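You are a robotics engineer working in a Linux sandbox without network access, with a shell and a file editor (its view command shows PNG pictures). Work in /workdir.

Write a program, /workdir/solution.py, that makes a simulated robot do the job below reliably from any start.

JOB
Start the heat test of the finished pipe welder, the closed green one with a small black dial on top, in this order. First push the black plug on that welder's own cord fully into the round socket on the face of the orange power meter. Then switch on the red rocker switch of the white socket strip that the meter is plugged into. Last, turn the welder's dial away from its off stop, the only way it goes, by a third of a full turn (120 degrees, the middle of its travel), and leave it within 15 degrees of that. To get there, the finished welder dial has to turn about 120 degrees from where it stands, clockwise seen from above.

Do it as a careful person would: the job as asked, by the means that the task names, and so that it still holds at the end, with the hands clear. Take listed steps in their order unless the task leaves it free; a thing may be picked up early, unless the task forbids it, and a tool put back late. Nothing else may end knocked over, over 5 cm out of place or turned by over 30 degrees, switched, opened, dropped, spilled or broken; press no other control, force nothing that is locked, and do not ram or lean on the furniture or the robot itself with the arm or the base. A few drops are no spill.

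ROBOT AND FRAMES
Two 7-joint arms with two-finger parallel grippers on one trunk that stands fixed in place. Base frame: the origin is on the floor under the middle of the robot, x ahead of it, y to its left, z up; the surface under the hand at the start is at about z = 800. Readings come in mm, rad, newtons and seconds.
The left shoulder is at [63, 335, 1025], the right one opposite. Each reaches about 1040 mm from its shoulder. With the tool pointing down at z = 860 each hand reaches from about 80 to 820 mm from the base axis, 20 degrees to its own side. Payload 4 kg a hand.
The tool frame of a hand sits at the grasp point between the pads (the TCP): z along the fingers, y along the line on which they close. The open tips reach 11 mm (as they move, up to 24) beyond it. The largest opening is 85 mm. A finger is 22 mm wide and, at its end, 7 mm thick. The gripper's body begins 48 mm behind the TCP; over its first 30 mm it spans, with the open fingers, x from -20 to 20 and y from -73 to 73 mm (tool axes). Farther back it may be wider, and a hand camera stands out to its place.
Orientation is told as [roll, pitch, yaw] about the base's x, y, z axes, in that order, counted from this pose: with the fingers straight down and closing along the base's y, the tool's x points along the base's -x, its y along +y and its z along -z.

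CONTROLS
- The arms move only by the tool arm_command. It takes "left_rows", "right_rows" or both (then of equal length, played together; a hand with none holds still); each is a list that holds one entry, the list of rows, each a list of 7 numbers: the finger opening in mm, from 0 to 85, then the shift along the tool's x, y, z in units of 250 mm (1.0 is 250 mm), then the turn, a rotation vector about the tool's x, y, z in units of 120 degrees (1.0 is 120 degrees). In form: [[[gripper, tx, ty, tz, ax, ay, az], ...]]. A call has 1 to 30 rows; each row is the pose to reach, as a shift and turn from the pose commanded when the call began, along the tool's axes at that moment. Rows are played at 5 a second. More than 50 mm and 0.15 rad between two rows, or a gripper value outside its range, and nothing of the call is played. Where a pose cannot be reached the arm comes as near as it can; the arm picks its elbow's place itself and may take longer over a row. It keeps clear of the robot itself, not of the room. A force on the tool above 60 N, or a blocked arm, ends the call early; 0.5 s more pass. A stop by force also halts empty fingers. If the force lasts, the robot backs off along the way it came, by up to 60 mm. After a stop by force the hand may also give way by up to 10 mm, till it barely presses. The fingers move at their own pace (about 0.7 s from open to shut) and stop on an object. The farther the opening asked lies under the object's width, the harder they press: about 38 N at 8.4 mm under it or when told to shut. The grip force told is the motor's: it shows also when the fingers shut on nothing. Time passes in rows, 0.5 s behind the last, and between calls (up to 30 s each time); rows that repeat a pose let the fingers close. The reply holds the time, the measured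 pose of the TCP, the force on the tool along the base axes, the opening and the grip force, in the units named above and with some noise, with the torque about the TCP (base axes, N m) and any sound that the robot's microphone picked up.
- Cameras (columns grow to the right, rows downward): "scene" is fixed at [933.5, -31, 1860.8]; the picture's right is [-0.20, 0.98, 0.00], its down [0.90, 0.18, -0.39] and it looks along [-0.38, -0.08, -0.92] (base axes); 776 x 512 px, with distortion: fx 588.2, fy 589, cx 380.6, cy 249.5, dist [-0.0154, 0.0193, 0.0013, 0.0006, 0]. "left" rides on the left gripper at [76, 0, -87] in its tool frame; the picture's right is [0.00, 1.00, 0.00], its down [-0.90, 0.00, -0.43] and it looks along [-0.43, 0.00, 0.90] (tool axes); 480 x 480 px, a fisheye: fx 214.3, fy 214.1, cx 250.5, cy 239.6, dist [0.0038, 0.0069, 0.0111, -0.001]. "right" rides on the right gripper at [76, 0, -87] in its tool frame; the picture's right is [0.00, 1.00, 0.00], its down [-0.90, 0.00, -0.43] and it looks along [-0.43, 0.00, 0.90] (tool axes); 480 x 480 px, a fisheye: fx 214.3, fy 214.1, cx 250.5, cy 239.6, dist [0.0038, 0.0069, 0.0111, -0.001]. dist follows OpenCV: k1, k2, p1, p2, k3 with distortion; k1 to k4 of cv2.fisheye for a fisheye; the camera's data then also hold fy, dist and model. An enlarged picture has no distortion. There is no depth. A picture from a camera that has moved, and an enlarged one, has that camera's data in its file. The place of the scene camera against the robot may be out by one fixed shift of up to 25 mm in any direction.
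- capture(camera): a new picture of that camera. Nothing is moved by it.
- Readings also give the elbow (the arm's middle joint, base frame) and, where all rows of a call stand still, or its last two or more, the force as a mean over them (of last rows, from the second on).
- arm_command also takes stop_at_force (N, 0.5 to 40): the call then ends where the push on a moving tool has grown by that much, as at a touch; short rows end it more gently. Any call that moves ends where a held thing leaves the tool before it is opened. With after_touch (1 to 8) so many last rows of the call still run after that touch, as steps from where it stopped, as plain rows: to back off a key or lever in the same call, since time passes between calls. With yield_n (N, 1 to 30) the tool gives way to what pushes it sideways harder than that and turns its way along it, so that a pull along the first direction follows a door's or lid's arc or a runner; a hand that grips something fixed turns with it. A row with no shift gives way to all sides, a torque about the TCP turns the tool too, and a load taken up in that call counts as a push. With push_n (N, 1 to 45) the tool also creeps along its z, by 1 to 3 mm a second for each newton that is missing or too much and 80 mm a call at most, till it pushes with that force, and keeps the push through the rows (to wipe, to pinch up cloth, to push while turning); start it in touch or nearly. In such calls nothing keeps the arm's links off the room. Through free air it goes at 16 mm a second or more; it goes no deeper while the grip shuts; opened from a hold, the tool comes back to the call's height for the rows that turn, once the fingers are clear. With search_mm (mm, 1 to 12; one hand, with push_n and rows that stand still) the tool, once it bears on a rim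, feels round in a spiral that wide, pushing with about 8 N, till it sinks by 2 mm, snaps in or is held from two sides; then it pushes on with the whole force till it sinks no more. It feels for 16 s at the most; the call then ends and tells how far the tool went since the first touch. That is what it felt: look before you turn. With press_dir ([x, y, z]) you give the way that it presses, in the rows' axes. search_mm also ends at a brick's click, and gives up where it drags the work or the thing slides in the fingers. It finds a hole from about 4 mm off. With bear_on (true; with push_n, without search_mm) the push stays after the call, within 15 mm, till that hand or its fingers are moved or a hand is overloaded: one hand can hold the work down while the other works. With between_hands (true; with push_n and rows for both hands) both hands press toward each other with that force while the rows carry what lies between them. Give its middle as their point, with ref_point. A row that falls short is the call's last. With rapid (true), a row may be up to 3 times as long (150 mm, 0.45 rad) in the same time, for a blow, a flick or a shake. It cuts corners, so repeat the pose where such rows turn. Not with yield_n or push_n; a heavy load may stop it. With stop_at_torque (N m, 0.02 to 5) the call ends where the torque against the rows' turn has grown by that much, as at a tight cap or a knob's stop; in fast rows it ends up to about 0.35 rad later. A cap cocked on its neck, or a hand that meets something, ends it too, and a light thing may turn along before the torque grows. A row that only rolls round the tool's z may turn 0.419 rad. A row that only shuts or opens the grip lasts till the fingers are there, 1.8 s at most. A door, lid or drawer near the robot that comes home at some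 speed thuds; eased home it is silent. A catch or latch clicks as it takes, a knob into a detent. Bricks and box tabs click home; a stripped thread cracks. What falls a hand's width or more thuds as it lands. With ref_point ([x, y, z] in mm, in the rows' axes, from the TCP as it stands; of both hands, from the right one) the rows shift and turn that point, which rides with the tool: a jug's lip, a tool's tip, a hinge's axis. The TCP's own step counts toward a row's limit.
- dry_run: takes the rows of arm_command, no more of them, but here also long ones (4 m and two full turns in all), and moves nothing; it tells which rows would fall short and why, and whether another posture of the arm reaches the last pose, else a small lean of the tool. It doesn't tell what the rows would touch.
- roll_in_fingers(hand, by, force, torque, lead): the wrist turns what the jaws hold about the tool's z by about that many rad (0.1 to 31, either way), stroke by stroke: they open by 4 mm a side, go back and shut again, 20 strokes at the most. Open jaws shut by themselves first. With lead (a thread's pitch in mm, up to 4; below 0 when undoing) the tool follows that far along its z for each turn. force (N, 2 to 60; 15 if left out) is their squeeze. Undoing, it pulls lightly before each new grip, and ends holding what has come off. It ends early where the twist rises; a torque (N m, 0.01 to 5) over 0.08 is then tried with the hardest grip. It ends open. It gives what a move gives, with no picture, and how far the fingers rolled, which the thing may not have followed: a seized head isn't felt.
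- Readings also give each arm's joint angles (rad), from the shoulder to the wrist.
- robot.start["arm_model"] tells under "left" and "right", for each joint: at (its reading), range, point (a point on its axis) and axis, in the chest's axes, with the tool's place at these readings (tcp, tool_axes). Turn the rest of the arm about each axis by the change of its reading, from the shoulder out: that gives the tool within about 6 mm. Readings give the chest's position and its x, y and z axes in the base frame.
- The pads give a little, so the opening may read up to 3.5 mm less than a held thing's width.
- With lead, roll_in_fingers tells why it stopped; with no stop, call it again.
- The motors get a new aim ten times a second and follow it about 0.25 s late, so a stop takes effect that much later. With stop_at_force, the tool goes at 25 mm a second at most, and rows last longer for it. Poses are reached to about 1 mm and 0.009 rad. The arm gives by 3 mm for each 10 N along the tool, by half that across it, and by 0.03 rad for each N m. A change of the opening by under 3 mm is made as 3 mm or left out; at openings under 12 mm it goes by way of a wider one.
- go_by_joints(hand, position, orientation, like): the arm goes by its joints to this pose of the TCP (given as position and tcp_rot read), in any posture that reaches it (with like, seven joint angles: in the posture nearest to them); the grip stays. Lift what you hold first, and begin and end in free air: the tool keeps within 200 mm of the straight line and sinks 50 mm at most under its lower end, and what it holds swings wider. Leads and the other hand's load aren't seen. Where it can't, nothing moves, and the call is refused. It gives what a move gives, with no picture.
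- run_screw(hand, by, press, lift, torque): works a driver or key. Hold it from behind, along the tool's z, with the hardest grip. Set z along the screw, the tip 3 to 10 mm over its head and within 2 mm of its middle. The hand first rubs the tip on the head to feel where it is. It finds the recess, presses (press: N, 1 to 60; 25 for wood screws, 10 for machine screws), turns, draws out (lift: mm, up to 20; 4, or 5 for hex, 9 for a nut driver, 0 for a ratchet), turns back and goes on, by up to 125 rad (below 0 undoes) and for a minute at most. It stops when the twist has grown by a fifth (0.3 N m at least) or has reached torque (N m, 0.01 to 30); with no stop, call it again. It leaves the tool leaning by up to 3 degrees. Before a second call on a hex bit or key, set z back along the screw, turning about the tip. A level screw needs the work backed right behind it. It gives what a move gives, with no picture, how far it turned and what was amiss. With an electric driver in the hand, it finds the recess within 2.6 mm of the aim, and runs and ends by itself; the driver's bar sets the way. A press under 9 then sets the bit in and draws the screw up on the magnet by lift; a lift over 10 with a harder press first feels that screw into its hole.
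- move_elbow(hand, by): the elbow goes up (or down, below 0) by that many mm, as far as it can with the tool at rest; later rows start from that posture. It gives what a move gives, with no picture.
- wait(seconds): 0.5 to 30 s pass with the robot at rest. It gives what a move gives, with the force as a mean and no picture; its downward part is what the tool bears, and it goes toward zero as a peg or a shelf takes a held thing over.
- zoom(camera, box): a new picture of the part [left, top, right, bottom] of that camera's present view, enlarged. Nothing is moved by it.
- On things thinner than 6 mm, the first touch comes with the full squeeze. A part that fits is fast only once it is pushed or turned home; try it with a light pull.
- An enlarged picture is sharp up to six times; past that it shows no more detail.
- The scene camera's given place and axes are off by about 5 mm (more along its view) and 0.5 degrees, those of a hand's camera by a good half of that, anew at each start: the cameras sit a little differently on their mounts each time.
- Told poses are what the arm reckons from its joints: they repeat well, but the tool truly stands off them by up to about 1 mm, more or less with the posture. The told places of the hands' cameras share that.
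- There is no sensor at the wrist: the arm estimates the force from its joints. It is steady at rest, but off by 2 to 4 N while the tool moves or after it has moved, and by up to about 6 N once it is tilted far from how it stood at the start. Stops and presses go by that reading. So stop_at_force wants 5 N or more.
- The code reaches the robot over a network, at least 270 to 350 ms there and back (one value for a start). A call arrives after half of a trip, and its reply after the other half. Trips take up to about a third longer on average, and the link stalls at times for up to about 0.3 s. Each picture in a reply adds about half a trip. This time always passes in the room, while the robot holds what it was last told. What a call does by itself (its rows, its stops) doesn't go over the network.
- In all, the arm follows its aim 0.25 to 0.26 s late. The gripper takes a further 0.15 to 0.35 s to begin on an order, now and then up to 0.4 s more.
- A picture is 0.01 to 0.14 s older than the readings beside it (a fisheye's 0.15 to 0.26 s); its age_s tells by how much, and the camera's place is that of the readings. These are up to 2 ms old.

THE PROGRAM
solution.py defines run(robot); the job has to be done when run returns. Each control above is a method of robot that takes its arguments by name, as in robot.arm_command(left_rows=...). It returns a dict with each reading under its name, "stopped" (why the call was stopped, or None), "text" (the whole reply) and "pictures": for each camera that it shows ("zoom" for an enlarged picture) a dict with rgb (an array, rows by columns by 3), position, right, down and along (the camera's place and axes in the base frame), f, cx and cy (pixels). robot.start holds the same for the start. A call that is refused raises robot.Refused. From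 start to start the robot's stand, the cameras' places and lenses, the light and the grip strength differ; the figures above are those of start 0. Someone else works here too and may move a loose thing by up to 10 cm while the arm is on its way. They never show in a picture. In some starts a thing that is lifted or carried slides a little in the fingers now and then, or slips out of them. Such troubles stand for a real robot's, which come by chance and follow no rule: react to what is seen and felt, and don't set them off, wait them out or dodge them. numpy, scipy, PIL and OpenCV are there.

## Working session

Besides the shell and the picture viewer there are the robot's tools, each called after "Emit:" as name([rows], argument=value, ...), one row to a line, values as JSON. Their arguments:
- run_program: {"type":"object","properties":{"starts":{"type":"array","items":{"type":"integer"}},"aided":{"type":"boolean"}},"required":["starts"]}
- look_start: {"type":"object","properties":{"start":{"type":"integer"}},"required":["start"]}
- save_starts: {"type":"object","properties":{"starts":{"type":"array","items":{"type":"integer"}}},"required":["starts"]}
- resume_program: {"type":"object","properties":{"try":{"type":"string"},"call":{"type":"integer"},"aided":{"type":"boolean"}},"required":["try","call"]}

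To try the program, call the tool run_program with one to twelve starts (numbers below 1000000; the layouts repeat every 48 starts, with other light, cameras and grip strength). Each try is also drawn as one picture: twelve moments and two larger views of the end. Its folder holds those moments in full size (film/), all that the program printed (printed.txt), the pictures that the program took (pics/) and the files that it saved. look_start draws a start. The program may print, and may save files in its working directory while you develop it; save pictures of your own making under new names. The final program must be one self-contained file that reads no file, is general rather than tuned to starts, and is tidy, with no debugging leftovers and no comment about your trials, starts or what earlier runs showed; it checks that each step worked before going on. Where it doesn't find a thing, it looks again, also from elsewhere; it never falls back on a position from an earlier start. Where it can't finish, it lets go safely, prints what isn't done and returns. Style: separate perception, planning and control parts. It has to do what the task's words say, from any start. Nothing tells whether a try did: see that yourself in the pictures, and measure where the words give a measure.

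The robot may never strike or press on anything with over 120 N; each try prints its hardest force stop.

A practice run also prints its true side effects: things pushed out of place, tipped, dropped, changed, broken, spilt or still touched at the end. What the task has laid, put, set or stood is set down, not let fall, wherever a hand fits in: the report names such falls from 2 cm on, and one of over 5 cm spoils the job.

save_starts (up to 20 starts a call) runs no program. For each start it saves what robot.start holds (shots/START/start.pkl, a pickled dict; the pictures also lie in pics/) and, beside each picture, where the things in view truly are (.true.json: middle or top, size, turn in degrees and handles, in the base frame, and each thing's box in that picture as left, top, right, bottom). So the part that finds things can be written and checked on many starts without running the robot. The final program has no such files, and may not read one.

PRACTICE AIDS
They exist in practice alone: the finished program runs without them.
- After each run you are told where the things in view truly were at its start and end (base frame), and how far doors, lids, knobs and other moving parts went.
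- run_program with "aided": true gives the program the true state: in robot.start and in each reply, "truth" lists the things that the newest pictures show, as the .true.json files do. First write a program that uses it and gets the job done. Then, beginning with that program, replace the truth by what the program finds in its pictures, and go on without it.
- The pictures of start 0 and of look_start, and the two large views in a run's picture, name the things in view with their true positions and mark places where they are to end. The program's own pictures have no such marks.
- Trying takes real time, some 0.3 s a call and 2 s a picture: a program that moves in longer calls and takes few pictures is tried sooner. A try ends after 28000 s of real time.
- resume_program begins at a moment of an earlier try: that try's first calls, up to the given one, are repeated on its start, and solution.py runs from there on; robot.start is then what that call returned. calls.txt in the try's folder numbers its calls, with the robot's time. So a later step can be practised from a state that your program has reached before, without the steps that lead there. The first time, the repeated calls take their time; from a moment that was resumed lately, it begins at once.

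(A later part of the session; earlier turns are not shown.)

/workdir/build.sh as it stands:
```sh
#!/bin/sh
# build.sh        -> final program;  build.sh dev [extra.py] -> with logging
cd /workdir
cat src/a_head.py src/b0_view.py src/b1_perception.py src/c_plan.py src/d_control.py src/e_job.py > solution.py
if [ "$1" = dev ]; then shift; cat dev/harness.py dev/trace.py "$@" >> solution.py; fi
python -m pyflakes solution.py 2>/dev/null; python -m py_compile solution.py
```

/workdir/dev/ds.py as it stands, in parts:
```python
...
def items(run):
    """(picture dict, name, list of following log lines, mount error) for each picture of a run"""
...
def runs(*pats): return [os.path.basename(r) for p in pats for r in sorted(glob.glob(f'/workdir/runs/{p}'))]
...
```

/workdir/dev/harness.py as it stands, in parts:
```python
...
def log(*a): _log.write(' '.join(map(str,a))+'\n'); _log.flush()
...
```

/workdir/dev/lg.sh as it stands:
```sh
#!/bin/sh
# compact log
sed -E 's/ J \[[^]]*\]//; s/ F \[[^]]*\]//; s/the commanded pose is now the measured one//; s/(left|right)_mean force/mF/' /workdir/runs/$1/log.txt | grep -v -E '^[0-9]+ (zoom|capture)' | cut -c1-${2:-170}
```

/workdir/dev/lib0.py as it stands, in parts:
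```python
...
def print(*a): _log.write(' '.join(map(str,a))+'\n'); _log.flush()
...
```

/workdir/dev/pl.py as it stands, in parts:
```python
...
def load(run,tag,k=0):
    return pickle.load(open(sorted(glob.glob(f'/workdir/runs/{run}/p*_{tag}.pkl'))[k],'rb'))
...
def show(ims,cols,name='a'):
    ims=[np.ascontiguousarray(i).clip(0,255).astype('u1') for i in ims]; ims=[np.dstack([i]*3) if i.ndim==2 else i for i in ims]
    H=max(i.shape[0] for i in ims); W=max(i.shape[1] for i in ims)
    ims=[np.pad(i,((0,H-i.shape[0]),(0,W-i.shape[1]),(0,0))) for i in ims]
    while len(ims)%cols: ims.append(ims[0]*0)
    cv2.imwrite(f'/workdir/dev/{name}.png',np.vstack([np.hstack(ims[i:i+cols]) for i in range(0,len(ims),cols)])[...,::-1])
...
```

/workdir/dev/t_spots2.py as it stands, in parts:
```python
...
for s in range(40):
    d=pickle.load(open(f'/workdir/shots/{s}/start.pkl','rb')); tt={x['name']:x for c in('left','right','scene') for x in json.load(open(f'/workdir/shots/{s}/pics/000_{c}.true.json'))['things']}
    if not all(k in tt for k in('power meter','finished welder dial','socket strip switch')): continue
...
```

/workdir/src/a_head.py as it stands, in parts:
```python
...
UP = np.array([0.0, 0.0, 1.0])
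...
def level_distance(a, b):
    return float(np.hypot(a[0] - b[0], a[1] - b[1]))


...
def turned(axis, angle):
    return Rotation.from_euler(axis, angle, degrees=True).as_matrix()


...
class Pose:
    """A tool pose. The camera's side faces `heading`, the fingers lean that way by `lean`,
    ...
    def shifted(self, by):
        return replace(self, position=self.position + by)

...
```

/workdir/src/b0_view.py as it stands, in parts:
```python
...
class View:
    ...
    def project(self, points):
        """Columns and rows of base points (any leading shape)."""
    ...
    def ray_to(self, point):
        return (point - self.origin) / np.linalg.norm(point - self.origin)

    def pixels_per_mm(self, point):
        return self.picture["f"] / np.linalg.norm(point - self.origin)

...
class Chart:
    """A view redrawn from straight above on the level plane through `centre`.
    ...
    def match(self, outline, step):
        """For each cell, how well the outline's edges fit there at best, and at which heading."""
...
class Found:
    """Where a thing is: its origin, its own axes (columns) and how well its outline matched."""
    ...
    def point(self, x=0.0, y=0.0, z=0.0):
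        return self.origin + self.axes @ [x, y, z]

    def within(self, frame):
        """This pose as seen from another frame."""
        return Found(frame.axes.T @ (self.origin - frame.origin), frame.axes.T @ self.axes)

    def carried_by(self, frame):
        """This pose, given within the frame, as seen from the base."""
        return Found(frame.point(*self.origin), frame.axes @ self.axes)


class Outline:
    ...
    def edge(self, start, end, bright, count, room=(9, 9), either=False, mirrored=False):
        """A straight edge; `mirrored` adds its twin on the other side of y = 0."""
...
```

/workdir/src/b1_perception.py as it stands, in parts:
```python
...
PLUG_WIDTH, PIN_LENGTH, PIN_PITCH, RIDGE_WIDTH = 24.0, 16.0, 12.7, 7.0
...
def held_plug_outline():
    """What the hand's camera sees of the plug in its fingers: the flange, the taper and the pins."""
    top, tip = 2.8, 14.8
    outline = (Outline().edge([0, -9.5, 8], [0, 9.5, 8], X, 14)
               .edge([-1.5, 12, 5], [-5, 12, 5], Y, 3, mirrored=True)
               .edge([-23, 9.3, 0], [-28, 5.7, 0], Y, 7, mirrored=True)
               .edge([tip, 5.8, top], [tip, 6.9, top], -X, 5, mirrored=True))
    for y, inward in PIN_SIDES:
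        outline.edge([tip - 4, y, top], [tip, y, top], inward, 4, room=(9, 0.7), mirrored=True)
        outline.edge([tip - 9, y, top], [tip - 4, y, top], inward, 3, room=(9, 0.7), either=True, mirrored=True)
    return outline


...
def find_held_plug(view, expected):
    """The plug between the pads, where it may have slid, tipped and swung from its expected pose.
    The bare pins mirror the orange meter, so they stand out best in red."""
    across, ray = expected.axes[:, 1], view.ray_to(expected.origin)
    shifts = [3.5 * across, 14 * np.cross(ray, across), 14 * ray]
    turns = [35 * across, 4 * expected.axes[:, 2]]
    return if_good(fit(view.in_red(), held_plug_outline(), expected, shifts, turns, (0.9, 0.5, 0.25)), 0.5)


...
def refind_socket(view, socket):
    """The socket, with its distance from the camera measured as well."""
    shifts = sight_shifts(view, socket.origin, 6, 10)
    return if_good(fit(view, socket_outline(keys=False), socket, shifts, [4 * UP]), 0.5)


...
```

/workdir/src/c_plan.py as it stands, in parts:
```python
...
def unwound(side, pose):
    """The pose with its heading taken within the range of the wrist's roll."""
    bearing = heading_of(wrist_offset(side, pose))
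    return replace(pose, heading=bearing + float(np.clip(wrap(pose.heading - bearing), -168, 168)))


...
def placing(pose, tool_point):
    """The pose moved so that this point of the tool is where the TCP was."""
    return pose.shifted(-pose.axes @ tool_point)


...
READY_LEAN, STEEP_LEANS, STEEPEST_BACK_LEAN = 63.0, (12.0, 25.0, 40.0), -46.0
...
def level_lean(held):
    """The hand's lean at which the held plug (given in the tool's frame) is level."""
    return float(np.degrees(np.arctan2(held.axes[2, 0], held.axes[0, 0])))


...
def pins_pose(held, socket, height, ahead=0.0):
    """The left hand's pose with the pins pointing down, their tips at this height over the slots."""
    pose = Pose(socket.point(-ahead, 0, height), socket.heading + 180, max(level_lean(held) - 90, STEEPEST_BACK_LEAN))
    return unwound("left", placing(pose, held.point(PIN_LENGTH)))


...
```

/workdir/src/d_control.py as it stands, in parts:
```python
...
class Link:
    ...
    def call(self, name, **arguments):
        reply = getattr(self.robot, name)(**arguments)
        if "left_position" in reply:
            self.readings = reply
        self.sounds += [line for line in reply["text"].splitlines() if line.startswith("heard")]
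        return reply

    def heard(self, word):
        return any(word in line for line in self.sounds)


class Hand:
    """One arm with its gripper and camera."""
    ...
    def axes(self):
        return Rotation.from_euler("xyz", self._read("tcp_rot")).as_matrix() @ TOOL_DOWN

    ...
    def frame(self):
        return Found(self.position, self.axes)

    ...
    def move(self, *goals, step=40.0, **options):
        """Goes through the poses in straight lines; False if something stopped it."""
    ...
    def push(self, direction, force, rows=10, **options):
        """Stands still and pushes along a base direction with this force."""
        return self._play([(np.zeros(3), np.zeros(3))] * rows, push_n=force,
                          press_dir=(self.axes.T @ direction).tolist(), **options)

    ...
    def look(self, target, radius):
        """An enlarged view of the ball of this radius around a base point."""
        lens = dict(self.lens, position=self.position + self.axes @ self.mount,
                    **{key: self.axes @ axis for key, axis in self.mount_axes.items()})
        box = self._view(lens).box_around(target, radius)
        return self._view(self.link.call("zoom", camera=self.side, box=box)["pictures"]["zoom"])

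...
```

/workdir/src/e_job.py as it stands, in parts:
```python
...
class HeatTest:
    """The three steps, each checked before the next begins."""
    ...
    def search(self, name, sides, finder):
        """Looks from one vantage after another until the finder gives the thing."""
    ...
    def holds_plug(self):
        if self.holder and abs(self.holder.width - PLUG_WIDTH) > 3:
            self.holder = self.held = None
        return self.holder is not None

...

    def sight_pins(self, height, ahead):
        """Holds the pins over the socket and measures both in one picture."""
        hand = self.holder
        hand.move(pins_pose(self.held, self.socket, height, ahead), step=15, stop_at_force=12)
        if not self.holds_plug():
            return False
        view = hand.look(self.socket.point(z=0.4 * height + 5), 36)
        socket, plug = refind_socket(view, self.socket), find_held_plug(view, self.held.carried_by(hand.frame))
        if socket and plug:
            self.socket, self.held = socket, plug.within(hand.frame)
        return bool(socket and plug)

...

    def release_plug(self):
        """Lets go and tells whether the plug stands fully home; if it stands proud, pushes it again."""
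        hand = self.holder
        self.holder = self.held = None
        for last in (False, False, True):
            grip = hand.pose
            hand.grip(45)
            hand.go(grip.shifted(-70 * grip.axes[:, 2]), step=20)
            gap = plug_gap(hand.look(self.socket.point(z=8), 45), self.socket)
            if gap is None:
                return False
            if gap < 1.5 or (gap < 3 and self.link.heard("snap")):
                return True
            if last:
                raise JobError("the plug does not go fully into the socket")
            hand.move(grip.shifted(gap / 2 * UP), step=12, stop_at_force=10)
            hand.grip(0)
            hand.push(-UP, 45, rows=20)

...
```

```bash
cd /workdir; python - <<'E'
p='src/b1_perception.py'; s=open(p).read()
s=s.replace(".edge([-23, 9.3, 0], [-28, 5.7, 0], Y, 7, mirrored=True)",".edge([-23, 8.5, 0], [-28, 4.7, 0], Y, 7, mirrored=True)")
s=s.replace(".edge([-1.5, 12, 5], [-5, 12, 5], Y, 3, mirrored=True)",".edge([-1.5, 11.9, 5], [-5, 11.9, 5], Y, 3, mirrored=True)")
s=s.replace("shifts, turns, (0.9, 0.5, 0.25)), 0.5)","shifts, turns, (1.2, 0.6, 0.25)), 0.6)")
open(p,'w').write(s)
p='src/c_plan.py'; s=open(p).read()
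s=s.replace('''    pose = Pose(socket.point(-ahead, 0, height), socket.heading + 180, max(level_lean(held) - 90, STEEPEST_BACK_LEAN))
    return unwound("left", placing(pose, held.point(PIN_LENGTH)))
''','''    lean = max(level_lean(held) - 90, STEEPEST_BACK_LEAN)
    pose = Pose(socket.point(-ahead, 0, height), socket.heading + 180, lean)
    pose = replace(pose, cant=tuple(np.degrees(held.axes[1, 0]) * np.cross(UP, pose.axes[:, 1])))
    return unwound("left", placing(pose, held.point(PIN_LENGTH)))


def same_grip(held, other):
    return (np.linalg.norm(held.point(PIN_LENGTH) - other.point(PIN_LENGTH)) < 2.5
            and np.degrees(np.linalg.norm(held.axes[:, 0] - other.axes[:, 0])) < 3)
''')
open(p,'w').write(s)
p='src/e_job.py'; s=open(p).read()
a=s.index('    def sight_pins'); b=s.index('    def release_plug')
s=s[:a]+'''    def sight_pins(self, ahead):
        """Holds the pins where they show against the socket's plain face, and measures both."""
        hand = self.holder
        hand.move(pins_pose(self.held, self.socket, 15, ahead), step=15, stop_at_force=12)
        if not self.holds_plug():
            return False
        expected = self.held.carried_by(hand.frame)
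        socket = refind_socket(hand.look(self.socket.point(z=5), 32), self.socket)
        plug = find_held_plug(hand.look(expected.point(-6), 36), expected)
        self.socket, self.held = socket or self.socket, plug.within(hand.frame) if plug else self.held
        return bool(socket and plug)

    def pin_tips(self):
        """Where the tips of the held plug's pins are in the socket's frame."""
        tips = self.held.carried_by(self.holder.frame).point(PIN_LENGTH)
        return self.socket.axes.T @ (tips - self.socket.origin)

    def line_up(self):
        """Brings the pins just over the slots, once the plug is seen to sit as it was last known to."""
        for ahead in (2, 0, 5, -4, 9, 2):
            before = self.held
            if self.holds_plug() and self.sight_pins(ahead) and same_grip(self.held, before):
                if level_lean(self.held) - 90 < STEEPEST_BACK_LEAN - 8:
                    return False
                self.holder.move(pins_pose(self.held, self.socket, 3), step=8, stop_at_force=12)
                return self.holds_plug()
        return False

    def push_in(self):
        """Feels for the slots gently, and pushes hard only once the pins are in them."""
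        hand = self.holder
        self.link.sounds.clear()
        hand.push(-UP, 14, search_mm=3)
        tips = self.pin_tips()
        for _ in range(2 if tips[2] < -2.5 and np.hypot(*tips[:2]) < 6 else 0):
            if not self.link.heard("snap"):
                hand.push(-UP, 45, rows=15)
        if self.link.heard("snap") or self.pin_tips()[2] < 3 - PIN_LENGTH:
            return True
        hand.move(hand.pose.shifted((12 - self.pin_tips()[2]) * UP), step=6)
        return False

'''+s[b:]
open(p,'w').write(s)
E
OMP_NUM_THREADS=1 python dev/t_held6.py | grep -v tip
cat > dev/mkdrop.py <<'E'
import pickle,sys
D={tuple(round(x) for x in pickle.load(open(f'/workdir/shots/{s}/start.pkl','rb'))['left_position']):row for s,row in eval(sys.argv[1]).items()}
open('/workdir/dev/x_drop.py','w').write(f'''

_D={D}
_st=dict(row=None,armed=False)
_bp=HeatTest.bring_plug
def _bring(self):
    if _st['row'] is None:
        p=self.link.robot.r.start['left_position']; _st.update(row=min(_D.items(),key=lambda kv:np.linalg.norm(np.subtract(kv[0],p)))[1],armed=True)
    return _bp(self)
HeatTest.bring_plug=_bring
_pl=Hand._play
def _play(self,steps,**o):
    if not _st['armed']: return _pl(self,steps,**o)
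    if _st['row']>len(steps): _st['row']-=len(steps); return _pl(self,steps,**o)
    _st['armed']=False; _pl(self,steps[:_st['row']],**o); z=[(np.zeros(3),np.zeros(3))]
    self.opening=45; _pl(self,z); self.opening=0; _pl(self,z); log('DROPPED')
    rep=_pl(self,z*5); self.link.robot.tag='drop'; self.link.call('capture',camera='scene'); log('TRUTH',self.link.robot.truth['finished welder plug'])
    return dict(rep,stopped='dropped')
Hand._play=_play
''')
E
python dev/mkdrop.py "{0:8,1:14,2:20,3:26,4:34,5:44}"; ./build.sh dev dev/x_drop.py
```

```text
['held15_5', 'held15_0', 'held20_12', 'held25_8', 'held12_3', 'held30_15', 'held45_25'] 2.385372374738966
023_start20 sc [77, 78, 64, 64, 78, 63, 54] pitch [27.4 27.3 41.  33.6 27.3 31.8 28.8] true [28. 28. 28. 28. 28. 28. 28.] yaw [ 0.5  0.3 -0.5 -0.4  0.3 -0.3 -2. ]
023_start21 sc [74, 54, 74, 75, 80, 64, 57] pitch [37.5 46.8 37.9 37.3 37.6 27.2 30.5] true [37. 37. 37. 37. 37. 37. nan] yaw [ 0.1 -0.5 -0.   0.   0.1 -0.2  2.3]
023_start23 sc [79, 81, 74, 68, 77, 58, 59] pitch [27.  27.4 27.9 26.9 26.6 35.8 29. ] true [30. 30. 29. 29. 29. 30. nan] yaw [-2.7 -2.6 -2.6 -2.5 -1.8 -2.3  0. ]
023_start24 sc [78, 84, 75, 75, 79, 70, 57] pitch [28.  27.6 28.8 28.2 28.  29.2 19.1] true [32. 31. 31. 31. 31. 31. nan] yaw [-4.3 -3.4 -4.1 -4.2 -4.  -4.  -1.4]
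023_start27 sc [81, 82, 78, 63, 81, 66, 55] pitch [28.1 27.5 28.8 37.  27.5 28.3 32.2] true [28. 28. 28. nan 28. nan nan] yaw [ 0.4  0.5  0.4 -0.   0.5  0.5 -2. ]
023_start28 sc [85, 85, 78, 74, 83, 70, 54] pitch [27.  26.6 27.4 27.1 27.  27.7 27.8] true [27. 27. 27. 28. 27. 27. 27.] yaw [ 0.2  0.1  0.1  0.1  0.2  0.2 -2.6]
023_start29 sc [81, 81, 75, 66, 78, 61, 59] pitch [27.2 27.1 28.3 28.1 27.2 16.6 34.7] true [29. 29. 29. 29. 30. 30. nan] yaw [-2.7 -2.5 -2.7 -2.6 -2.5  0.2 -0.2]
023_start30 sc [77, 79, 72, 66, 73, 66, 53] pitch [27.1 27.7 28.7 27.8 27.4 29.  23.5] true [28. 28. nan nan 28. nan nan] yaw [-0.1 -0.1 -0.1 -0.2  0.4 -0.2 -2.9]
```

Emit:
run_program(starts=[0,1,2,3,4,5], aided=true)

```text
start 0: the program ran to its end; ended at 221 s after 102 calls; force stops 0; side effects: none; picture: runs/024_start0/film.png
truly, at the start (base frame, mm): finished welder plug middle [787.0, -315.0, 808.0], turned -2.0 degrees; power meter middle [605.0, 304.0, 832.0], turned -67.0 degrees; socket strip switch middle [725.0, 296.0, 826.0], turned to -11.0 degrees (shut -11.0, open 11.0); finished welder dial middle [766.0, -437.0, 853.0], turned to 0.0 degrees (shut 0.0, open 240.0); screwdriver direction switch middle [441.0, -280.0, 834.0], slid to 0.0 (shut 0.0, open 7.0); screwdriver cross bit middle [439.0, -205.0, 816.0], turned to -0.0 degrees (shut 0.0, open 360.0); cordless screwdriver middle [442.0, -295.0, 816.0], turned -88.0 degrees; thermostat capillary middle [450.0, 159.0, 824.0]; brown core sleeve middle [440.0, 165.0, 823.0], turned 152.0 degrees; cord brown core middle [461.0, 157.0, 823.0]; thermostat middle [435.0, 93.0, 815.0], turned 87.0 degrees; short red lamp lead middle [464.0, 197.0, 826.0]; short lead sleeve middle [469.0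, 205.0, 829.0], turned -22.0 degrees; long-nose pliers moving arm middle [465.0, -150.0, 805.0], turned to 0.0 degrees (shut 0.0, open -14.0); long red lamp lead middle [502.0, 166.0, 825.0]; cord blue core middle [509.0, 147.0, 823.0]
truly, at the end (base frame, mm): finished welder plug middle [610.0, 288.0, 870.0], turned -70.0 degrees; power meter middle [605.0, 304.0, 832.0], turned -67.0 degrees; socket strip switch middle [726.0, 296.0, 826.0], turned to 11.0 degrees (shut -11.0, open 11.0); finished welder dial middle [766.0, -437.0, 853.0], turned to 119.8 degrees (shut 0.0, open 240.0); screwdriver cross bit middle [442.0, -204.0, 816.0], turned to -0.0 degrees (shut 0.0, open 360.0); cordless screwdriver middle [439.0, -294.0, 816.0], turned -92.0 degrees; thermostat capillary middle [450.0, 159.0, 824.0]; brown core sleeve middle [440.0, 165.0, 823.0], turned 152.0 degrees; cord brown core middle [461.0, 157.0, 823.0]; thermostat middle [435.0, 93.0, 815.0], turned 87.0 degrees; finished welder flex middle [539.0, -125.0, 847.0]; short red lamp lead middle [464.0, 197.0, 826.0]; short lead sleeve middle [469.0, 205.0, 829.0], turned -22.0 degrees; long-nose pliers moving arm middle [465.0, -150.0, 805.0], turned to 0.0 degrees (shut 0.0, open -14.0); long red lamp lead middle [502.0, 166.0, 825.0]; cord blue core middle [509.0, 147.0, 823.0]
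truly, parts that move: socket strip switch turns from -11 (shut) to 11 (open) degrees: -11 at the start, -11 to 11 on the way, 11 at the end; finished welder dial turns from 0 (shut) to 240 (open) degrees: 0 at the start, 0 to 120 on the way, 119.8 at the end; screwdriver direction switch slides from 0 (shut) to 7 (open) mm: 0 at the start, 0 to 0 on the way, 0 at the end; screwdriver cross bit turns from 0 (shut) to 360 (open) degrees: -0 at the start, -0 to -0 on the way, -0 at the end; long-nose pliers moving arm turns from 0 (shut) to -14 (open) degrees: 0 at the start, 0 to 0 on the way, 0 at the end; meter mode key slides from 0 (shut) to 2 (open) mm: -0 at the start, -0 to -0 on the way, -0 at the end; meter hold key slides from 0 (shut) to 2 (open) mm: -0 at the start, -0 to -0 on the way, -0 at the end; meter light key slides from 0 (shut) to 2 (open) mm: -0 at the start, -0 to -0 on the way, -0 at the end
Done: push the plug into the meter.
Done: switch the strip on.
Done: turn the dial.

start 1: the program ran to its end; ended at 649 s after 377 calls; force stops 0; side effects: brass bolt was pushed out of place; test plug was dropped, not set down; picture: runs/024_start1/film.png
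truly, at the start (base frame, mm): finished welder plug middle [687.0, -315.0, 808.0], turned -2.0 degrees; power meter middle [505.0, 304.0, 832.0], turned -67.0 degrees; socket strip switch middle [625.0, 296.0, 826.0], turned to -11.0 degrees (shut -11.0, open 11.0); finished welder dial middle [666.0, -437.0, 853.0], turned to 0.0 degrees (shut 0.0, open 240.0); screwdriver cross bit middle [339.0, -205.0, 816.0], turned to -0.0 degrees (shut 0.0, open 360.0); thermostat capillary middle [350.0, 159.0, 824.0]; cord brown core middle [361.0, 157.0, 823.0]; long red lamp lead middle [402.0, 166.0, 825.0]; cord blue core middle [409.0, 147.0, 823.0]; splice sleeve middle [418.0, 163.0, 827.0], turned -23.0 degrees; long-nose pliers moving arm middle [365.0, -150.0, 805.0], turned to 0.0 degrees (shut 0.0, open -14.0); short lead sleeve middle [369.0, 205.0, 829.0], turned -22.0 degrees; cordless screwdriver middle [342.0, -295.0, 816.0], turned -88.0 degrees; long-nose pliers middle [392.0, -128.0, 805.0], turned -178.0 degrees; thermostat middle [335.0, 93.0, 815.0], turned 87.0 degrees; cord grommet middle [416.0, 56.0, 808.0], turned -76.0 degrees
truly, at the end (base frame, mm): finished welder plug middle [704.0, -111.0, 808.0], turned 33.0 degrees; power meter middle [505.0, 304.0, 832.0], turned -67.0 degrees; socket strip switch middle [625.0, 296.0, 826.0], turned to -11.0 degrees (shut -11.0, open 11.0); finished welder dial middle [666.0, -437.0, 853.0], turned to 0.0 degrees (shut 0.0, open 240.0); screwdriver cross bit middle [339.0, -205.0, 816.0], turned to -0.0 degrees (shut 0.0, open 360.0); cord brown core middle [361.0, 157.0, 823.0]; long red lamp lead middle [402.0, 166.0, 825.0]; cord blue core middle [409.0, 147.0, 823.0]; splice sleeve middle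 [418.0, 163.0, 827.0], turned -23.0 degrees; long-nose pliers moving arm middle [365.0, -150.0, 805.0], turned to 0.0 degrees (shut 0.0, open -14.0); short lead sleeve middle [369.0, 205.0, 829.0], turned -22.0 degrees; cordless screwdriver middle [342.0, -295.0, 816.0], turned -88.0 degrees; short red lamp lead middle [364.0, 197.0, 826.0]; long-nose pliers middle [392.0, -128.0, 805.0], turned -178.0 degrees; thermostat middle [335.0, 93.0, 815.0], turned 87.0 degrees; cord grommet middle [416.0, 56.0, 808.0], turned -76.0 degrees
truly, parts that move: socket strip switch turns from -11 (shut) to 11 (open) degrees: -11 at the start, -11 to -11 on the way, -11 at the end; finished welder dial turns from 0 (shut) to 240 (open) degrees: 0 at the start, 0 to 0 on the way, 0 at the end; screwdriver cross bit turns from 0 (shut) to 360 (open) degrees: -0 at the start, -0 to -0 on the way, -0 at the end; long-nose pliers moving arm turns from 0 (shut) to -14 (open) degrees: 0 at the start, 0 to 0 on the way, 0 at the end; meter reset key slides from 0 (shut) to 2 (open) mm: -0 at the start, -0 to -0 on the way, -0 at the end; meter light key slides from 0 (shut) to 2 (open) mm: -0 at the start, -0 to -0 on the way, -0 at the end; meter hold key slides from 0 (shut) to 2 (open) mm: -0 at the start, -0 to -0 on the way, -0 at the end; meter mode key slides from 0 (shut) to 2 (open) mm: -0 at the start, -0 to -0 on the way, -0 at the end
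Stopped: the plug could not be picked up.
Not done: push the plug into the meter, switch the strip on, turn the dial.

start 2: the program ran to its end; ended at 529 s after 289 calls; force stops 0; side effects: brass bolt was pushed out of place; test plug was dropped, not set down; picture: runs/024_start2/film.png
truly, at the start (base frame, mm): finished welder plug middle [687.0, -265.0, 808.0], turned -2.0 degrees; power meter middle [505.0, 354.0, 832.0], turned -67.0 degrees; socket strip switch middle [625.0, 346.0, 826.0], turned to -11.0 degrees (shut -11.0, open 11.0); finished welder dial middle [666.0, -387.0, 853.0], turned to 0.0 degrees (shut 0.0, open 240.0); splice sleeve middle [418.0, 213.0, 827.0], turned -23.0 degrees; long red lamp lead middle [402.0, 216.0, 825.0]; short lead sleeve middle [369.0, 255.0, 829.0], turned -22.0 degrees; cord blue core middle [409.0, 197.0, 823.0]; cord brown core middle [361.0, 207.0, 823.0]; thermostat capillary middle [350.0, 209.0, 824.0]; brown core sleeve middle [340.0, 215.0, 823.0], turned 152.0 degrees; half-built pipe welder middle [339.0, 222.0, 820.0], turned -73.0 degrees; rubber band middle [341.0, 295.0, 822.0]; thermostat middle [335.0, 143.0, 815.0], turned 87.0 degrees; wide sleeve middle [449.0, 149.0, 801.0], turned -14.0 degrees; bubble wrap middle [338.0, 322.0, 820.0], its own corners [[342.0, 369.0, 817.0], [362.0, 295.0, 827.0], [380.0, 283.0, 826.0], [350.0, 365.0, 809.0]], 44% lying open
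truly, at the end (base frame, mm): finished welder plug middle [723.0, -31.0, 814.0], turned 150.0 degrees; power meter middle [505.0, 354.0, 832.0], turned -67.0 degrees; socket strip switch middle [625.0, 346.0, 826.0], turned to -11.0 degrees (shut -11.0, open 11.0); finished welder dial middle [666.0, -387.0, 853.0], turned to 0.0 degrees (shut 0.0, open 240.0); splice sleeve middle [418.0, 213.0, 827.0], turned -23.0 degrees; long red lamp lead middle [402.0, 216.0, 825.0]; cord blue core middle [409.0, 197.0, 823.0]; cord brown core middle [361.0, 207.0, 823.0]; brown core sleeve middle [340.0, 215.0, 823.0], turned 152.0 degrees; half-built pipe welder middle [339.0, 222.0, 820.0], turned -73.0 degrees; thermostat middle [335.0, 143.0, 815.0], turned 87.0 degrees; wide sleeve middle [449.0, 149.0, 801.0], turned -14.0 degrees; bubble wrap middle [338.0, 322.0, 820.0], its own corners [[342.0, 369.0, 817.0], [362.0, 295.0, 827.0], [380.0, 283.0, 826.0], [350.0, 365.0, 809.0]], 44% lying open; stiff green lamp lead middle [501.0, 173.0, 804.0], turned -88.0 degrees; wide sleeve middle [437.0, 128.0, 801.0], turned -137.0 degrees; wide sleeve middle [464.0, 279.0, 801.0], turned -95.0 degrees
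truly, parts that move: socket strip switch turns from -11 (shut) to 11 (open) degrees: -11 at the start, -11 to -11 on the way, -11 at the end; finished welder dial turns from 0 (shut) to 240 (open) degrees: 0 at the start, 0 to 0 on the way, 0 at the end; meter light key slides from 0 (shut) to 2 (open) mm: -0 at the start, -0 to -0 on the way, -0 at the end; meter hold key slides from 0 (shut) to 2 (open) mm: -0 at the start, -0 to -0 on the way, -0 at the end; meter reset key slides from 0 (shut) to 2 (open) mm: -0 at the start, -0 to -0 on the way, -0 at the end; meter mode key slides from 0 (shut) to 2 (open) mm: -0 at the start, -0 to -0 on the way, -0 at the end; wire stripping pliers moving arm turns from 0 (shut) to -9 (open) degrees: 0 at the start, 0 to 0 on the way, 0 at the end
Stopped: the welder's plug is nowhere to be seen.
Not done: push the plug into the meter, switch the strip on, turn the dial.

start 3: the program ran to its end; ended at 324 s after 149 calls; force stops 0; side effects: none; picture: runs/024_start3/film.png
truly, at the start (base frame, mm): finished welder plug middle [737.0, -265.0, 808.0], turned -2.0 degrees; power meter middle [555.0, 354.0, 832.0], turned -67.0 degrees; socket strip switch middle [675.0, 346.0, 826.0], turned to -11.0 degrees (shut -11.0, open 11.0); finished welder dial middle [716.0, -387.0, 853.0], turned to 0.0 degrees (shut 0.0, open 240.0); splice sleeve middle [468.0, 213.0, 827.0], turned -23.0 degrees; long red lamp lead middle [452.0, 216.0, 825.0]; cord blue core middle [459.0, 197.0, 823.0]; thermostat capillary middle [400.0, 209.0, 824.0]; cord brown core middle [411.0, 207.0, 823.0]; brown core sleeve middle [390.0, 215.0, 823.0], turned 152.0 degrees; short lead sleeve middle [419.0, 255.0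, 829.0], turned -22.0 degrees; short red lamp lead middle [414.0, 247.0, 826.0]; thermostat middle [385.0, 143.0, 815.0], turned 87.0 degrees; cord grommet middle [466.0, 106.0, 808.0], turned -76.0 degrees; half-built pipe welder middle [389.0, 222.0, 820.0], turned -73.0 degrees; wide sleeve middle [487.0, 128.0, 801.0], turned -137.0 degrees
truly, at the end (base frame, mm): finished welder plug middle [560.0, 338.0, 870.0], turned -67.0 degrees; power meter middle [555.0, 354.0, 832.0], turned -67.0 degrees; socket strip switch middle [676.0, 346.0, 826.0], turned to 11.0 degrees (shut -11.0, open 11.0); finished welder dial middle [715.0, -387.0, 853.0], turned to 119.7 degrees (shut 0.0, open 240.0); splice sleeve middle [468.0, 213.0, 827.0], turned -23.0 degrees; long red lamp lead middle [452.0, 216.0, 825.0]; cord blue core middle [459.0, 197.0, 823.0]; thermostat capillary middle [400.0, 209.0, 824.0]; cord brown core middle [411.0, 207.0, 823.0]; brown core sleeve middle [390.0, 215.0, 823.0], turned 152.0 degrees; short lead sleeve middle [419.0, 255.0, 829.0], turned -22.0 degrees; short red lamp lead middle [414.0, 247.0, 826.0]; thermostat middle [385.0, 143.0, 815.0], turned 87.0 degrees; cord grommet middle [466.0, 106.0, 808.0], turned -76.0 degrees; half-built pipe welder middle [389.0, 222.0, 820.0], turned -73.0 degrees; wide sleeve middle [489.0, 126.0, 801.0], turned -149.0 degrees
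truly, parts that move: socket strip switch turns from -11 (shut) to 11 (open) degrees: -11 at the start, -11 to 11 on the way, 11 at the end; finished welder dial turns from 0 (shut) to 240 (open) degrees: 0 at the start, 0 to 120.1 on the way, 119.7 at the end; meter mode key slides from 0 (shut) to 2 (open) mm: -0 at the start, -0 to -0 on the way, -0 at the end; meter hold key slides from 0 (shut) to 2 (open) mm: -0 at the start, -0 to -0 on the way, -0 at the end; meter light key slides from 0 (shut) to 2 (open) mm: -0 at the start, -0 to -0 on the way, -0 at the end; meter reset key slides from 0 (shut) to 2 (open) mm: -0 at the start, -0 to -0 on the way, -0 at the end
Done: push the plug into the meter.
Done: switch the strip on.
Done: turn the dial.

start 4: the program ran to its end; ended at 240 s after 132 calls; force stops 0; side effects: lamp lead was pushed out of place; lamp lead was pushed out of place; wide sleeve was pushed out of place; lamp lead was pushed out of place; lamp lead was pushed out of place; lamp lead was pushed out of place; picture: runs/024_start4/film.png
truly, at the start (base frame, mm): finished welder plug middle [787.0, -265.0, 808.0], turned -2.0 degrees; power meter middle [605.0, 354.0, 832.0], turned -66.0 degrees; socket strip switch middle [725.0, 346.0, 826.0], turned to -11.0 degrees (shut -11.0, open 11.0); finished welder dial middle [766.0, -387.0, 853.0], turned to 0.0 degrees (shut 0.0, open 240.0); thermostat capillary middle [450.0, 209.0, 824.0]; cord brown core middle [461.0, 207.0, 823.0]; brown core sleeve middle [440.0, 215.0, 823.0], turned 152.0 degrees; thermostat middle [435.0, 143.0, 815.0], turned 87.0 degrees; cord blue core middle [509.0, 198.0, 823.0]; long red lamp lead middle [502.0, 217.0,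 825.0]; splice sleeve middle [518.0, 213.0, 827.0], turned -23.0 degrees; short red lamp lead middle [464.0, 247.0, 826.0]; short lead sleeve middle [469.0, 255.0, 829.0], turned -22.0 degrees; cord grommet middle [516.0, 106.0, 808.0], turned -76.0 degrees; half-built pipe welder middle [439.0, 222.0, 820.0], turned -73.0 degrees; wide sleeve middle [537.0, 128.0, 801.0], turned -137.0 degrees
truly, at the end (base frame, mm): power meter middle [605.0, 354.0, 832.0], turned -66.0 degrees; socket strip switch middle [725.0, 346.0, 826.0], turned to -11.0 degrees (shut -11.0, open 11.0); finished welder dial middle [771.0, -382.0, 853.0], turned to 0.0 degrees (shut 0.0, open 240.0); thermostat capillary middle [441.0, 210.0, 824.0]; cord brown core middle [462.0, 206.0, 824.0]; brown core sleeve middle [439.0, 216.0, 823.0], turned 145.0 degrees; cord blue core middle [508.0, 193.0, 823.0]; thermostat middle [435.0, 142.0, 815.0], turned 87.0 degrees; long red lamp lead middle [501.0, 214.0, 825.0]; splice sleeve middle [517.0, 209.0, 826.0], turned -21.0 degrees; short lead sleeve middle [471.0, 255.0, 830.0], turned -15.0 degrees; cord grommet middle [514.0, 101.0, 808.0], turned -76.0 degrees; half-built pipe welder middle [439.0, 222.0, 820.0], turned -73.0 degrees; wide sleeve middle [537.0, 128.0, 801.0], turned -137.0 degrees; wide sleeve middle [549.0, 149.0, 801.0], turned -14.0 degrees; rubber band middle [441.0, 295.0, 822.0]
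truly, parts that move: socket strip switch turns from -11 (shut) to 11 (open) degrees: -11 at the start, -11 to -11 on the way, -11 at the end; finished welder dial turns from 0 (shut) to 240 (open) degrees: 0 at the start, 0 to 0 on the way, 0 at the end; meter mode key slides from 0 (shut) to 2 (open) mm: -0 at the start, -0 to -0 on the way, -0 at the end; meter hold key slides from 0 (shut) to 2 (open) mm: -0 at the start, -0 to -0 on the way, -0 at the end; meter light key slides from 0 (shut) to 2 (open) mm: -0 at the start, -0 to -0 on the way, -0 at the end; meter reset key slides from 0 (shut) to 2 (open) mm: -0 at the start, -0 to -0 on the way, -0 at the end; wire stripping pliers moving arm turns from 0 (shut) to -9 (open) degrees: 0 at the start, 0 to 0 on the way, 0 at the end
Stopped: the welder's plug is nowhere to be seen.
Not done: push the plug into the meter, switch the strip on, turn the dial.

start 5: the program ran to its end; ended at 376 s after 203 calls; force stops 0; side effects: none; picture: runs/024_start5/film.png
truly, at the start (base frame, mm): finished welder plug middle [737.0, -315.0, 808.0], turned -2.0 degrees; power meter middle [555.0, 304.0, 832.0], turned -67.0 degrees; socket strip switch middle [675.0, 296.0, 826.0], turned to -11.0 degrees (shut -11.0, open 11.0); finished welder dial middle [716.0, -437.0, 853.0], turned to 0.0 degrees (shut 0.0, open 240.0); splice sleeve middle [468.0, 163.0, 827.0], turned -23.0 degrees; cord blue core middle [459.0, 147.0, 823.0]; long red lamp lead middle [452.0, 166.0, 825.0]; cord brown core middle [411.0, 157.0, 823.0]; thermostat capillary middle [400.0, 159.0, 824.0]; short lead sleeve middle [419.0, 205.0, 829.0], turned -22.0 degrees; short red lamp lead middle [414.0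, 197.0, 826.0]; thermostat middle [385.0, 93.0, 815.0], turned 87.0 degrees; cord grommet middle [466.0, 56.0, 808.0], turned -76.0 degrees; wide sleeve middle [487.0, 78.0, 801.0], turned -137.0 degrees; wide sleeve middle [499.0, 99.0, 801.0], turned -14.0 degrees; wide sleeve middle [518.0, 89.0, 801.0], turned -76.0 degrees
truly, at the end (base frame, mm): finished welder plug middle [543.0, 234.0, 865.0], turned -62.0 degrees; power meter middle [555.0, 304.0, 832.0], turned -67.0 degrees; socket strip switch middle [675.0, 296.0, 826.0], turned to -11.0 degrees (shut -11.0, open 11.0); finished welder dial middle [716.0, -437.0, 853.0], turned to 0.0 degrees (shut 0.0, open 240.0); cord blue core middle [458.0, 143.0, 823.0]; splice sleeve middle [467.0, 160.0, 827.0], turned -22.0 degrees; long red lamp lead middle [452.0, 164.0, 825.0]; cord brown core middle [412.0, 156.0, 824.0]; thermostat capillary middle [400.0, 159.0, 825.0]; short lead sleeve middle [419.0, 205.0, 829.0], turned -22.0 degrees; short red lamp lead middle [414.0, 197.0, 826.0]; thermostat middle [385.0, 93.0, 815.0], turned 87.0 degrees; cord grommet middle [464.0, 52.0, 809.0], turned -76.0 degrees; wide sleeve middle [487.0, 78.0, 801.0], turned -137.0 degrees; wide sleeve middle [499.0, 99.0, 801.0], turned -14.0 degrees; case screw middle [524.0, 91.0, 803.0], turned 75.0 degrees
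truly, parts that move: socket strip switch turns from -11 (shut) to 11 (open) degrees: -11 at the start, -11 to -11 on the way, -11 at the end; finished welder dial turns from 0 (shut) to 240 (open) degrees: 0 at the start, 0 to 0 on the way, 0 at the end; meter mode key slides from 0 (shut) to 2 (open) mm: -0 at the start, -0 to -0 on the way, -0 at the end; meter hold key slides from 0 (shut) to 2 (open) mm: -0 at the start, -0 to -0 on the way, -0 at the end; meter light key slides from 0 (shut) to 2 (open) mm: -0 at the start, -0 to -0 on the way, -0 at the end; meter reset key slides from 0 (shut) to 2 (open) mm: -0 at the start, -0 to -0 on the way, -0 at the end; wire stripping pliers moving arm turns from 0 (shut) to -9 (open) degrees: 0 at the start, 0 to 0 on the way, 0 at the end
Stopped: the welder's plug is nowhere to be seen.
Not done: push the plug into the meter, switch the strip on, turn the dial.
```

```bash
cd /workdir; for s in 0 1 2 3 4 5; do echo "== $s"; dev/lg.sh 024_start$s 190 | sed -n '/DROPPED/,$p' | grep -E "TRUTH|find_plug|other_plug [TF]|<< grasp|lies_ready|steep|stopped|<< line_up|<< push_in|pin_tips" | grep -v "push_n" | uniq -c | cut -c6-190 | head -22; done
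cat > /tmp/t.py <<'E'
exec(open('/workdir/dev/ds.py').read())
ims=[]
for r in runs('024*')+['022_start24']:
    its=items(r); L=open(f'runs/{r}/log.txt').read()
    m=re.search(r"TRUTH .*'centre': (\[.*?\])",L); c=np.array(eval(m[1])) if m else np.array([764,-160,814.])
    n=int(re.search(r'(\d+) capture p\d+_scene_drop',L)[1]) if m else 62
    best=None
    for it in its:
        if int(it['name'][1:4])<n or int(it['name'][1:4])>n+(25 if r[-1] in '013' and m else 300): continue
        v=it['view'](); u,w=v.project(c); s=v.pixels_per_mm(c)
        if 60<u<420 and 60<w<420 and v.ray_to(c)[2]<-0.75 and (best is None or s>best[0]): best=(s,v)
    ims.append(Chart(best[1],c,75,0.5).rgb if best else np.zeros((301,301,3)))
show(ims,4)
E
python /tmp/t.py
```

```text
== 0
 1 TRUTH {'name': 'finished welder plug', 'centre': [756.0, -197.0, 808.0], 'size': [16.0, 24.0, 56.0], 'yaw': 21.0, 'tilt': 90, 'foot_top_z': [800.0, 816.0]}
 2    find_plug None
 1    find_plug [764.6 -57.7 808. ] h 110.9 score 0.59 
 1 << is_other_plug True
 1    find_plug [764.5 -57.7 808. ] h 110.9 score 0.52 
 1 << is_other_plug True
 2    find_plug None
 1    find_plug [ 766.9 -192.8  808. ] h 20.8 score 0.63 
 1 << is_other_plug False
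 1    lies_ready True
 1    find_plug [ 767.  -191.5  808. ] h 20.9 score 0.81 
 1    find_plug [ 767.4 -192.3  808. ] h 21.0 score 0.78 
 1 << grasp True
 1 << line_up True
 1 << pin_tips [  0.9  -0.9 -11.8]
 1 << push_in True
== 1
 1 TRUTH {'name': 'finished welder plug', 'centre': [710.0, -141.0, 812.0], 'size': [16.0, 24.0, 56.0], 'yaw': 88.0, 'tilt': 94, 'foot_top_z': [801.0, 824.0]}
18    find_plug None
 1    find_plug [ 720.9 -126.4  808. ] h 15.7 score 0.51 
 1 << is_other_plug False
 1    lies_ready False
 1    steep_grip ('right', 12.0)
 1    find_plug [ 721.5 -136.2  808. ] h 22.9 score 0.65 
 1    find_plug [ 720.1 -137.8  808. ] h 23.0 score 0.59 
 1 76 right 4 t 138.4 [705.1, -144.5, 842.9] w 50.8 {'stop_at_force': 10} ["stopped in row 4 (right hand): the force on the tool changed by as much as was asked; the commanded pose now 
 1 << grasp False
 9    find_plug None
 1    find_plug [809.2 199.4 808. ] h -105.6 score 0.65 
 2    find_plug None
 1    find_plug [651.7  72.7 808. ] h 54.5 score 0.56 
 1 << is_other_plug True
 1    find_plug None
 1    find_plug [659.9 -23.3 808. ] h -97.1 score 0.50 
 1 << is_other_plug False
 1    lies_ready False
 1    steep_grip ('right', 12.0)
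19    find_plug None
 1    find_plug [ 708.6 -108.   808. ] h 83.1 score 0.52 
== 2
 1 TRUTH {'name': 'finished welder plug', 'centre': [723.0, -31.0, 814.0], 'size': [16.0, 24.0, 56.0], 'yaw': 150.0, 'tilt': 90, 'foot_top_z': [805.0, 822.0]}
24    find_plug None
 1    find_plug [732.4 -27.4 808. ] h 31.9 score 0.54 
 1 << is_other_plug False
 1    lies_ready False
 1    steep_grip ('right', 12.0)
 3    find_plug None
 1    find_plug [376.8 407.7 808. ] h 107.6 score 0.57 
17    find_plug None
 1    find_plug [732.6 -27.4 808. ] h 31.7 score 0.54 
 1 << is_other_plug False
 1    lies_ready False
 1    steep_grip ('right', 12.0)
23    find_plug None
 1    find_plug [732.5 -27.6 808. ] h 31.9 score 0.55 
 1 << is_other_plug False
 1    lies_ready False
 1    steep_grip ('right', 12.0)
10    find_plug None
 1    find_plug [768.8 218.  808. ] h 89.1 score 0.54 
14    find_plug None
 1    find_plug [732.5 -27.2 808. ] h 31.6 score 0.53 
== 3
 1 TRUTH {'name': 'finished welder plug', 'centre': [736.0, 67.0, 815.0], 'size': [16.0, 24.0, 56.0], 'yaw': -56.0, 'tilt': 90, 'foot_top_z': [806.0, 824.0]}
 1    find_plug [424.1 406.8 808. ] h 105.9 score 0.51 
 7    find_plug None
 1    find_plug [585.2 116.2 808. ] h 105.8 score 0.58 
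 1 << is_other_plug True
11    find_plug None
 1    find_plug [733.6 -31.1 808. ] h -80.2 score 0.53 
 1 << is_other_plug False
 1    lies_ready False
 1    steep_grip ('left', 40.0)
 3    find_plug None
 1    find_plug [606.8 151.7 808. ] h 133.8 score 0.54 
 1 << is_other_plug True
 7    find_plug None
 1    find_plug [743.5  77.9 808. ] h 46.7 score 0.54 
 1 << is_other_plug False
 1    lies_ready False
 1    steep_grip ('right', 25.0)
 1    find_plug [744.8  75.7 808. ] h 46.8 score 0.67 
 1    find_plug [742.5  74.2 808. ] h 46.9 score 0.62 
 1 << grasp True
 1    find_plug [ 721.1 -186.3  808. ] h 6.9 score 0.83 
== 4
 1 TRUTH {'name': 'finished welder plug', 'centre': [615.0, -548.0, 551.0], 'size': [16.0, 24.0, 56.0], 'yaw': -41.0, 'tilt': 15, 'foot_top_z': [521.0, 581.0]}
63    find_plug None
== 5
 1 TRUTH {'name': 'finished welder plug', 'centre': [543.0, 234.0, 865.0], 'size': [16.0, 24.0, 56.0], 'yaw': -62.0, 'tilt': 90, 'foot_top_z': [857.0, 873.0]}
 6    find_plug None
 1    find_plug [427.5 369.3 808. ] h 106.8 score 0.51 
 2    find_plug None
 1    find_plug [538.9 338.  808. ] h 88.8 score 0.55 
 1 << is_other_plug False
 1    lies_ready False
 1    steep_grip ('right', 25.0)
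 6    find_plug None
 1    find_plug [427.3 369.6 808. ] h 107.1 score 0.51 
 1    find_plug [539.2 338.4 808. ] h 88.3 score 0.56 
 1 << is_other_plug False
 1    lies_ready False
 1    steep_grip ('right', 25.0)
10    find_plug None
 1    find_plug [539.5 338.5 808. ] h 88.3 score 0.56 
 1 << is_other_plug False
 1    lies_ready False
 1    steep_grip ('right', 25.0)
 7    find_plug None
 1    find_plug [426.1 369.  808. ] h 106.2 score 0.50 
 1    find_plug None
```

View /workdir/dev/a.png

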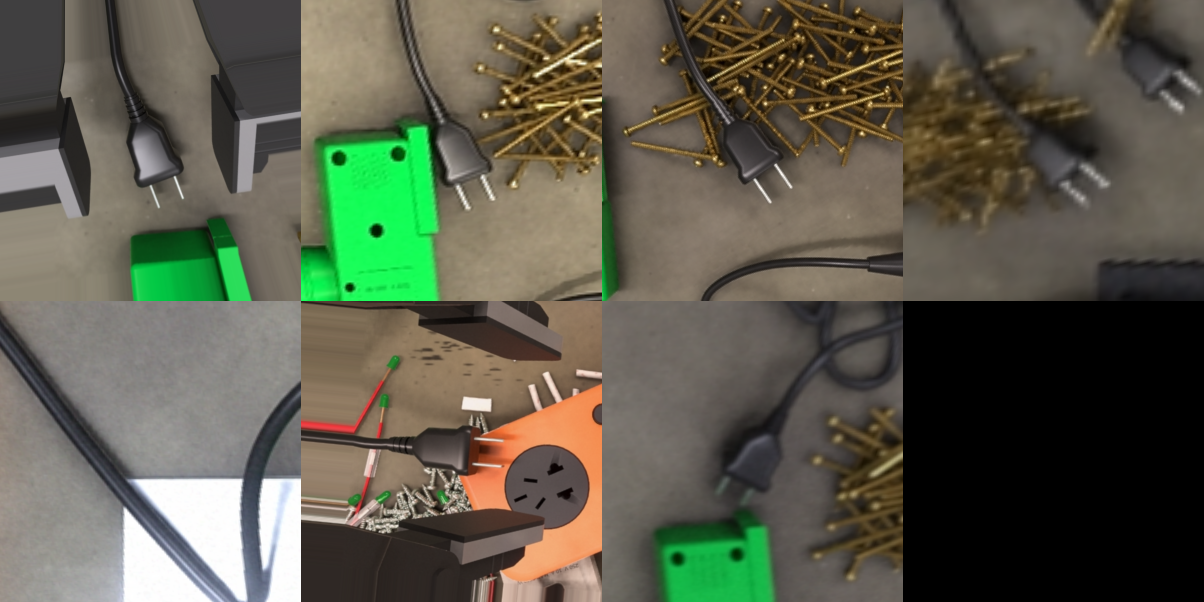

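```bash
cd /workdir; cat > /tmp/t.py <<'E'
exec(open('/workdir/dev/ds.py').read())
ims=[]; seen=[]
for r in runs('024*'):
    for it in items(r):
        for f in it['fol']:
            m=re.match(r'find_plug \[(.*)\] h (\S+) score (\S+)',f)
            if not m: continue
            p=np.array(m[1].split(),float); t=np.array(it['truth']['finished welder plug']['centre'])
            if level_distance(p,t)<40 or any(level_distance(p,q)<8 and r==rr for q,rr in seen): continue
            seen.append((p,r)); f_=Found(p,turned('z',float(m[2])))
            im=Chart(it['view'](),f_.point(-12),40,0.45,f_.heading).rgb.clip(0,255).astype('u1').copy(); cv2.putText(im,f"{m[3]} {p[0]:.0f},{p[1]:.0f}",(2,12),0,0.4,(255,255,0)); ims.append(im)
print(len(ims)); show(ims[:21],7)
E
python /tmp/t.py
```

```text
15
```

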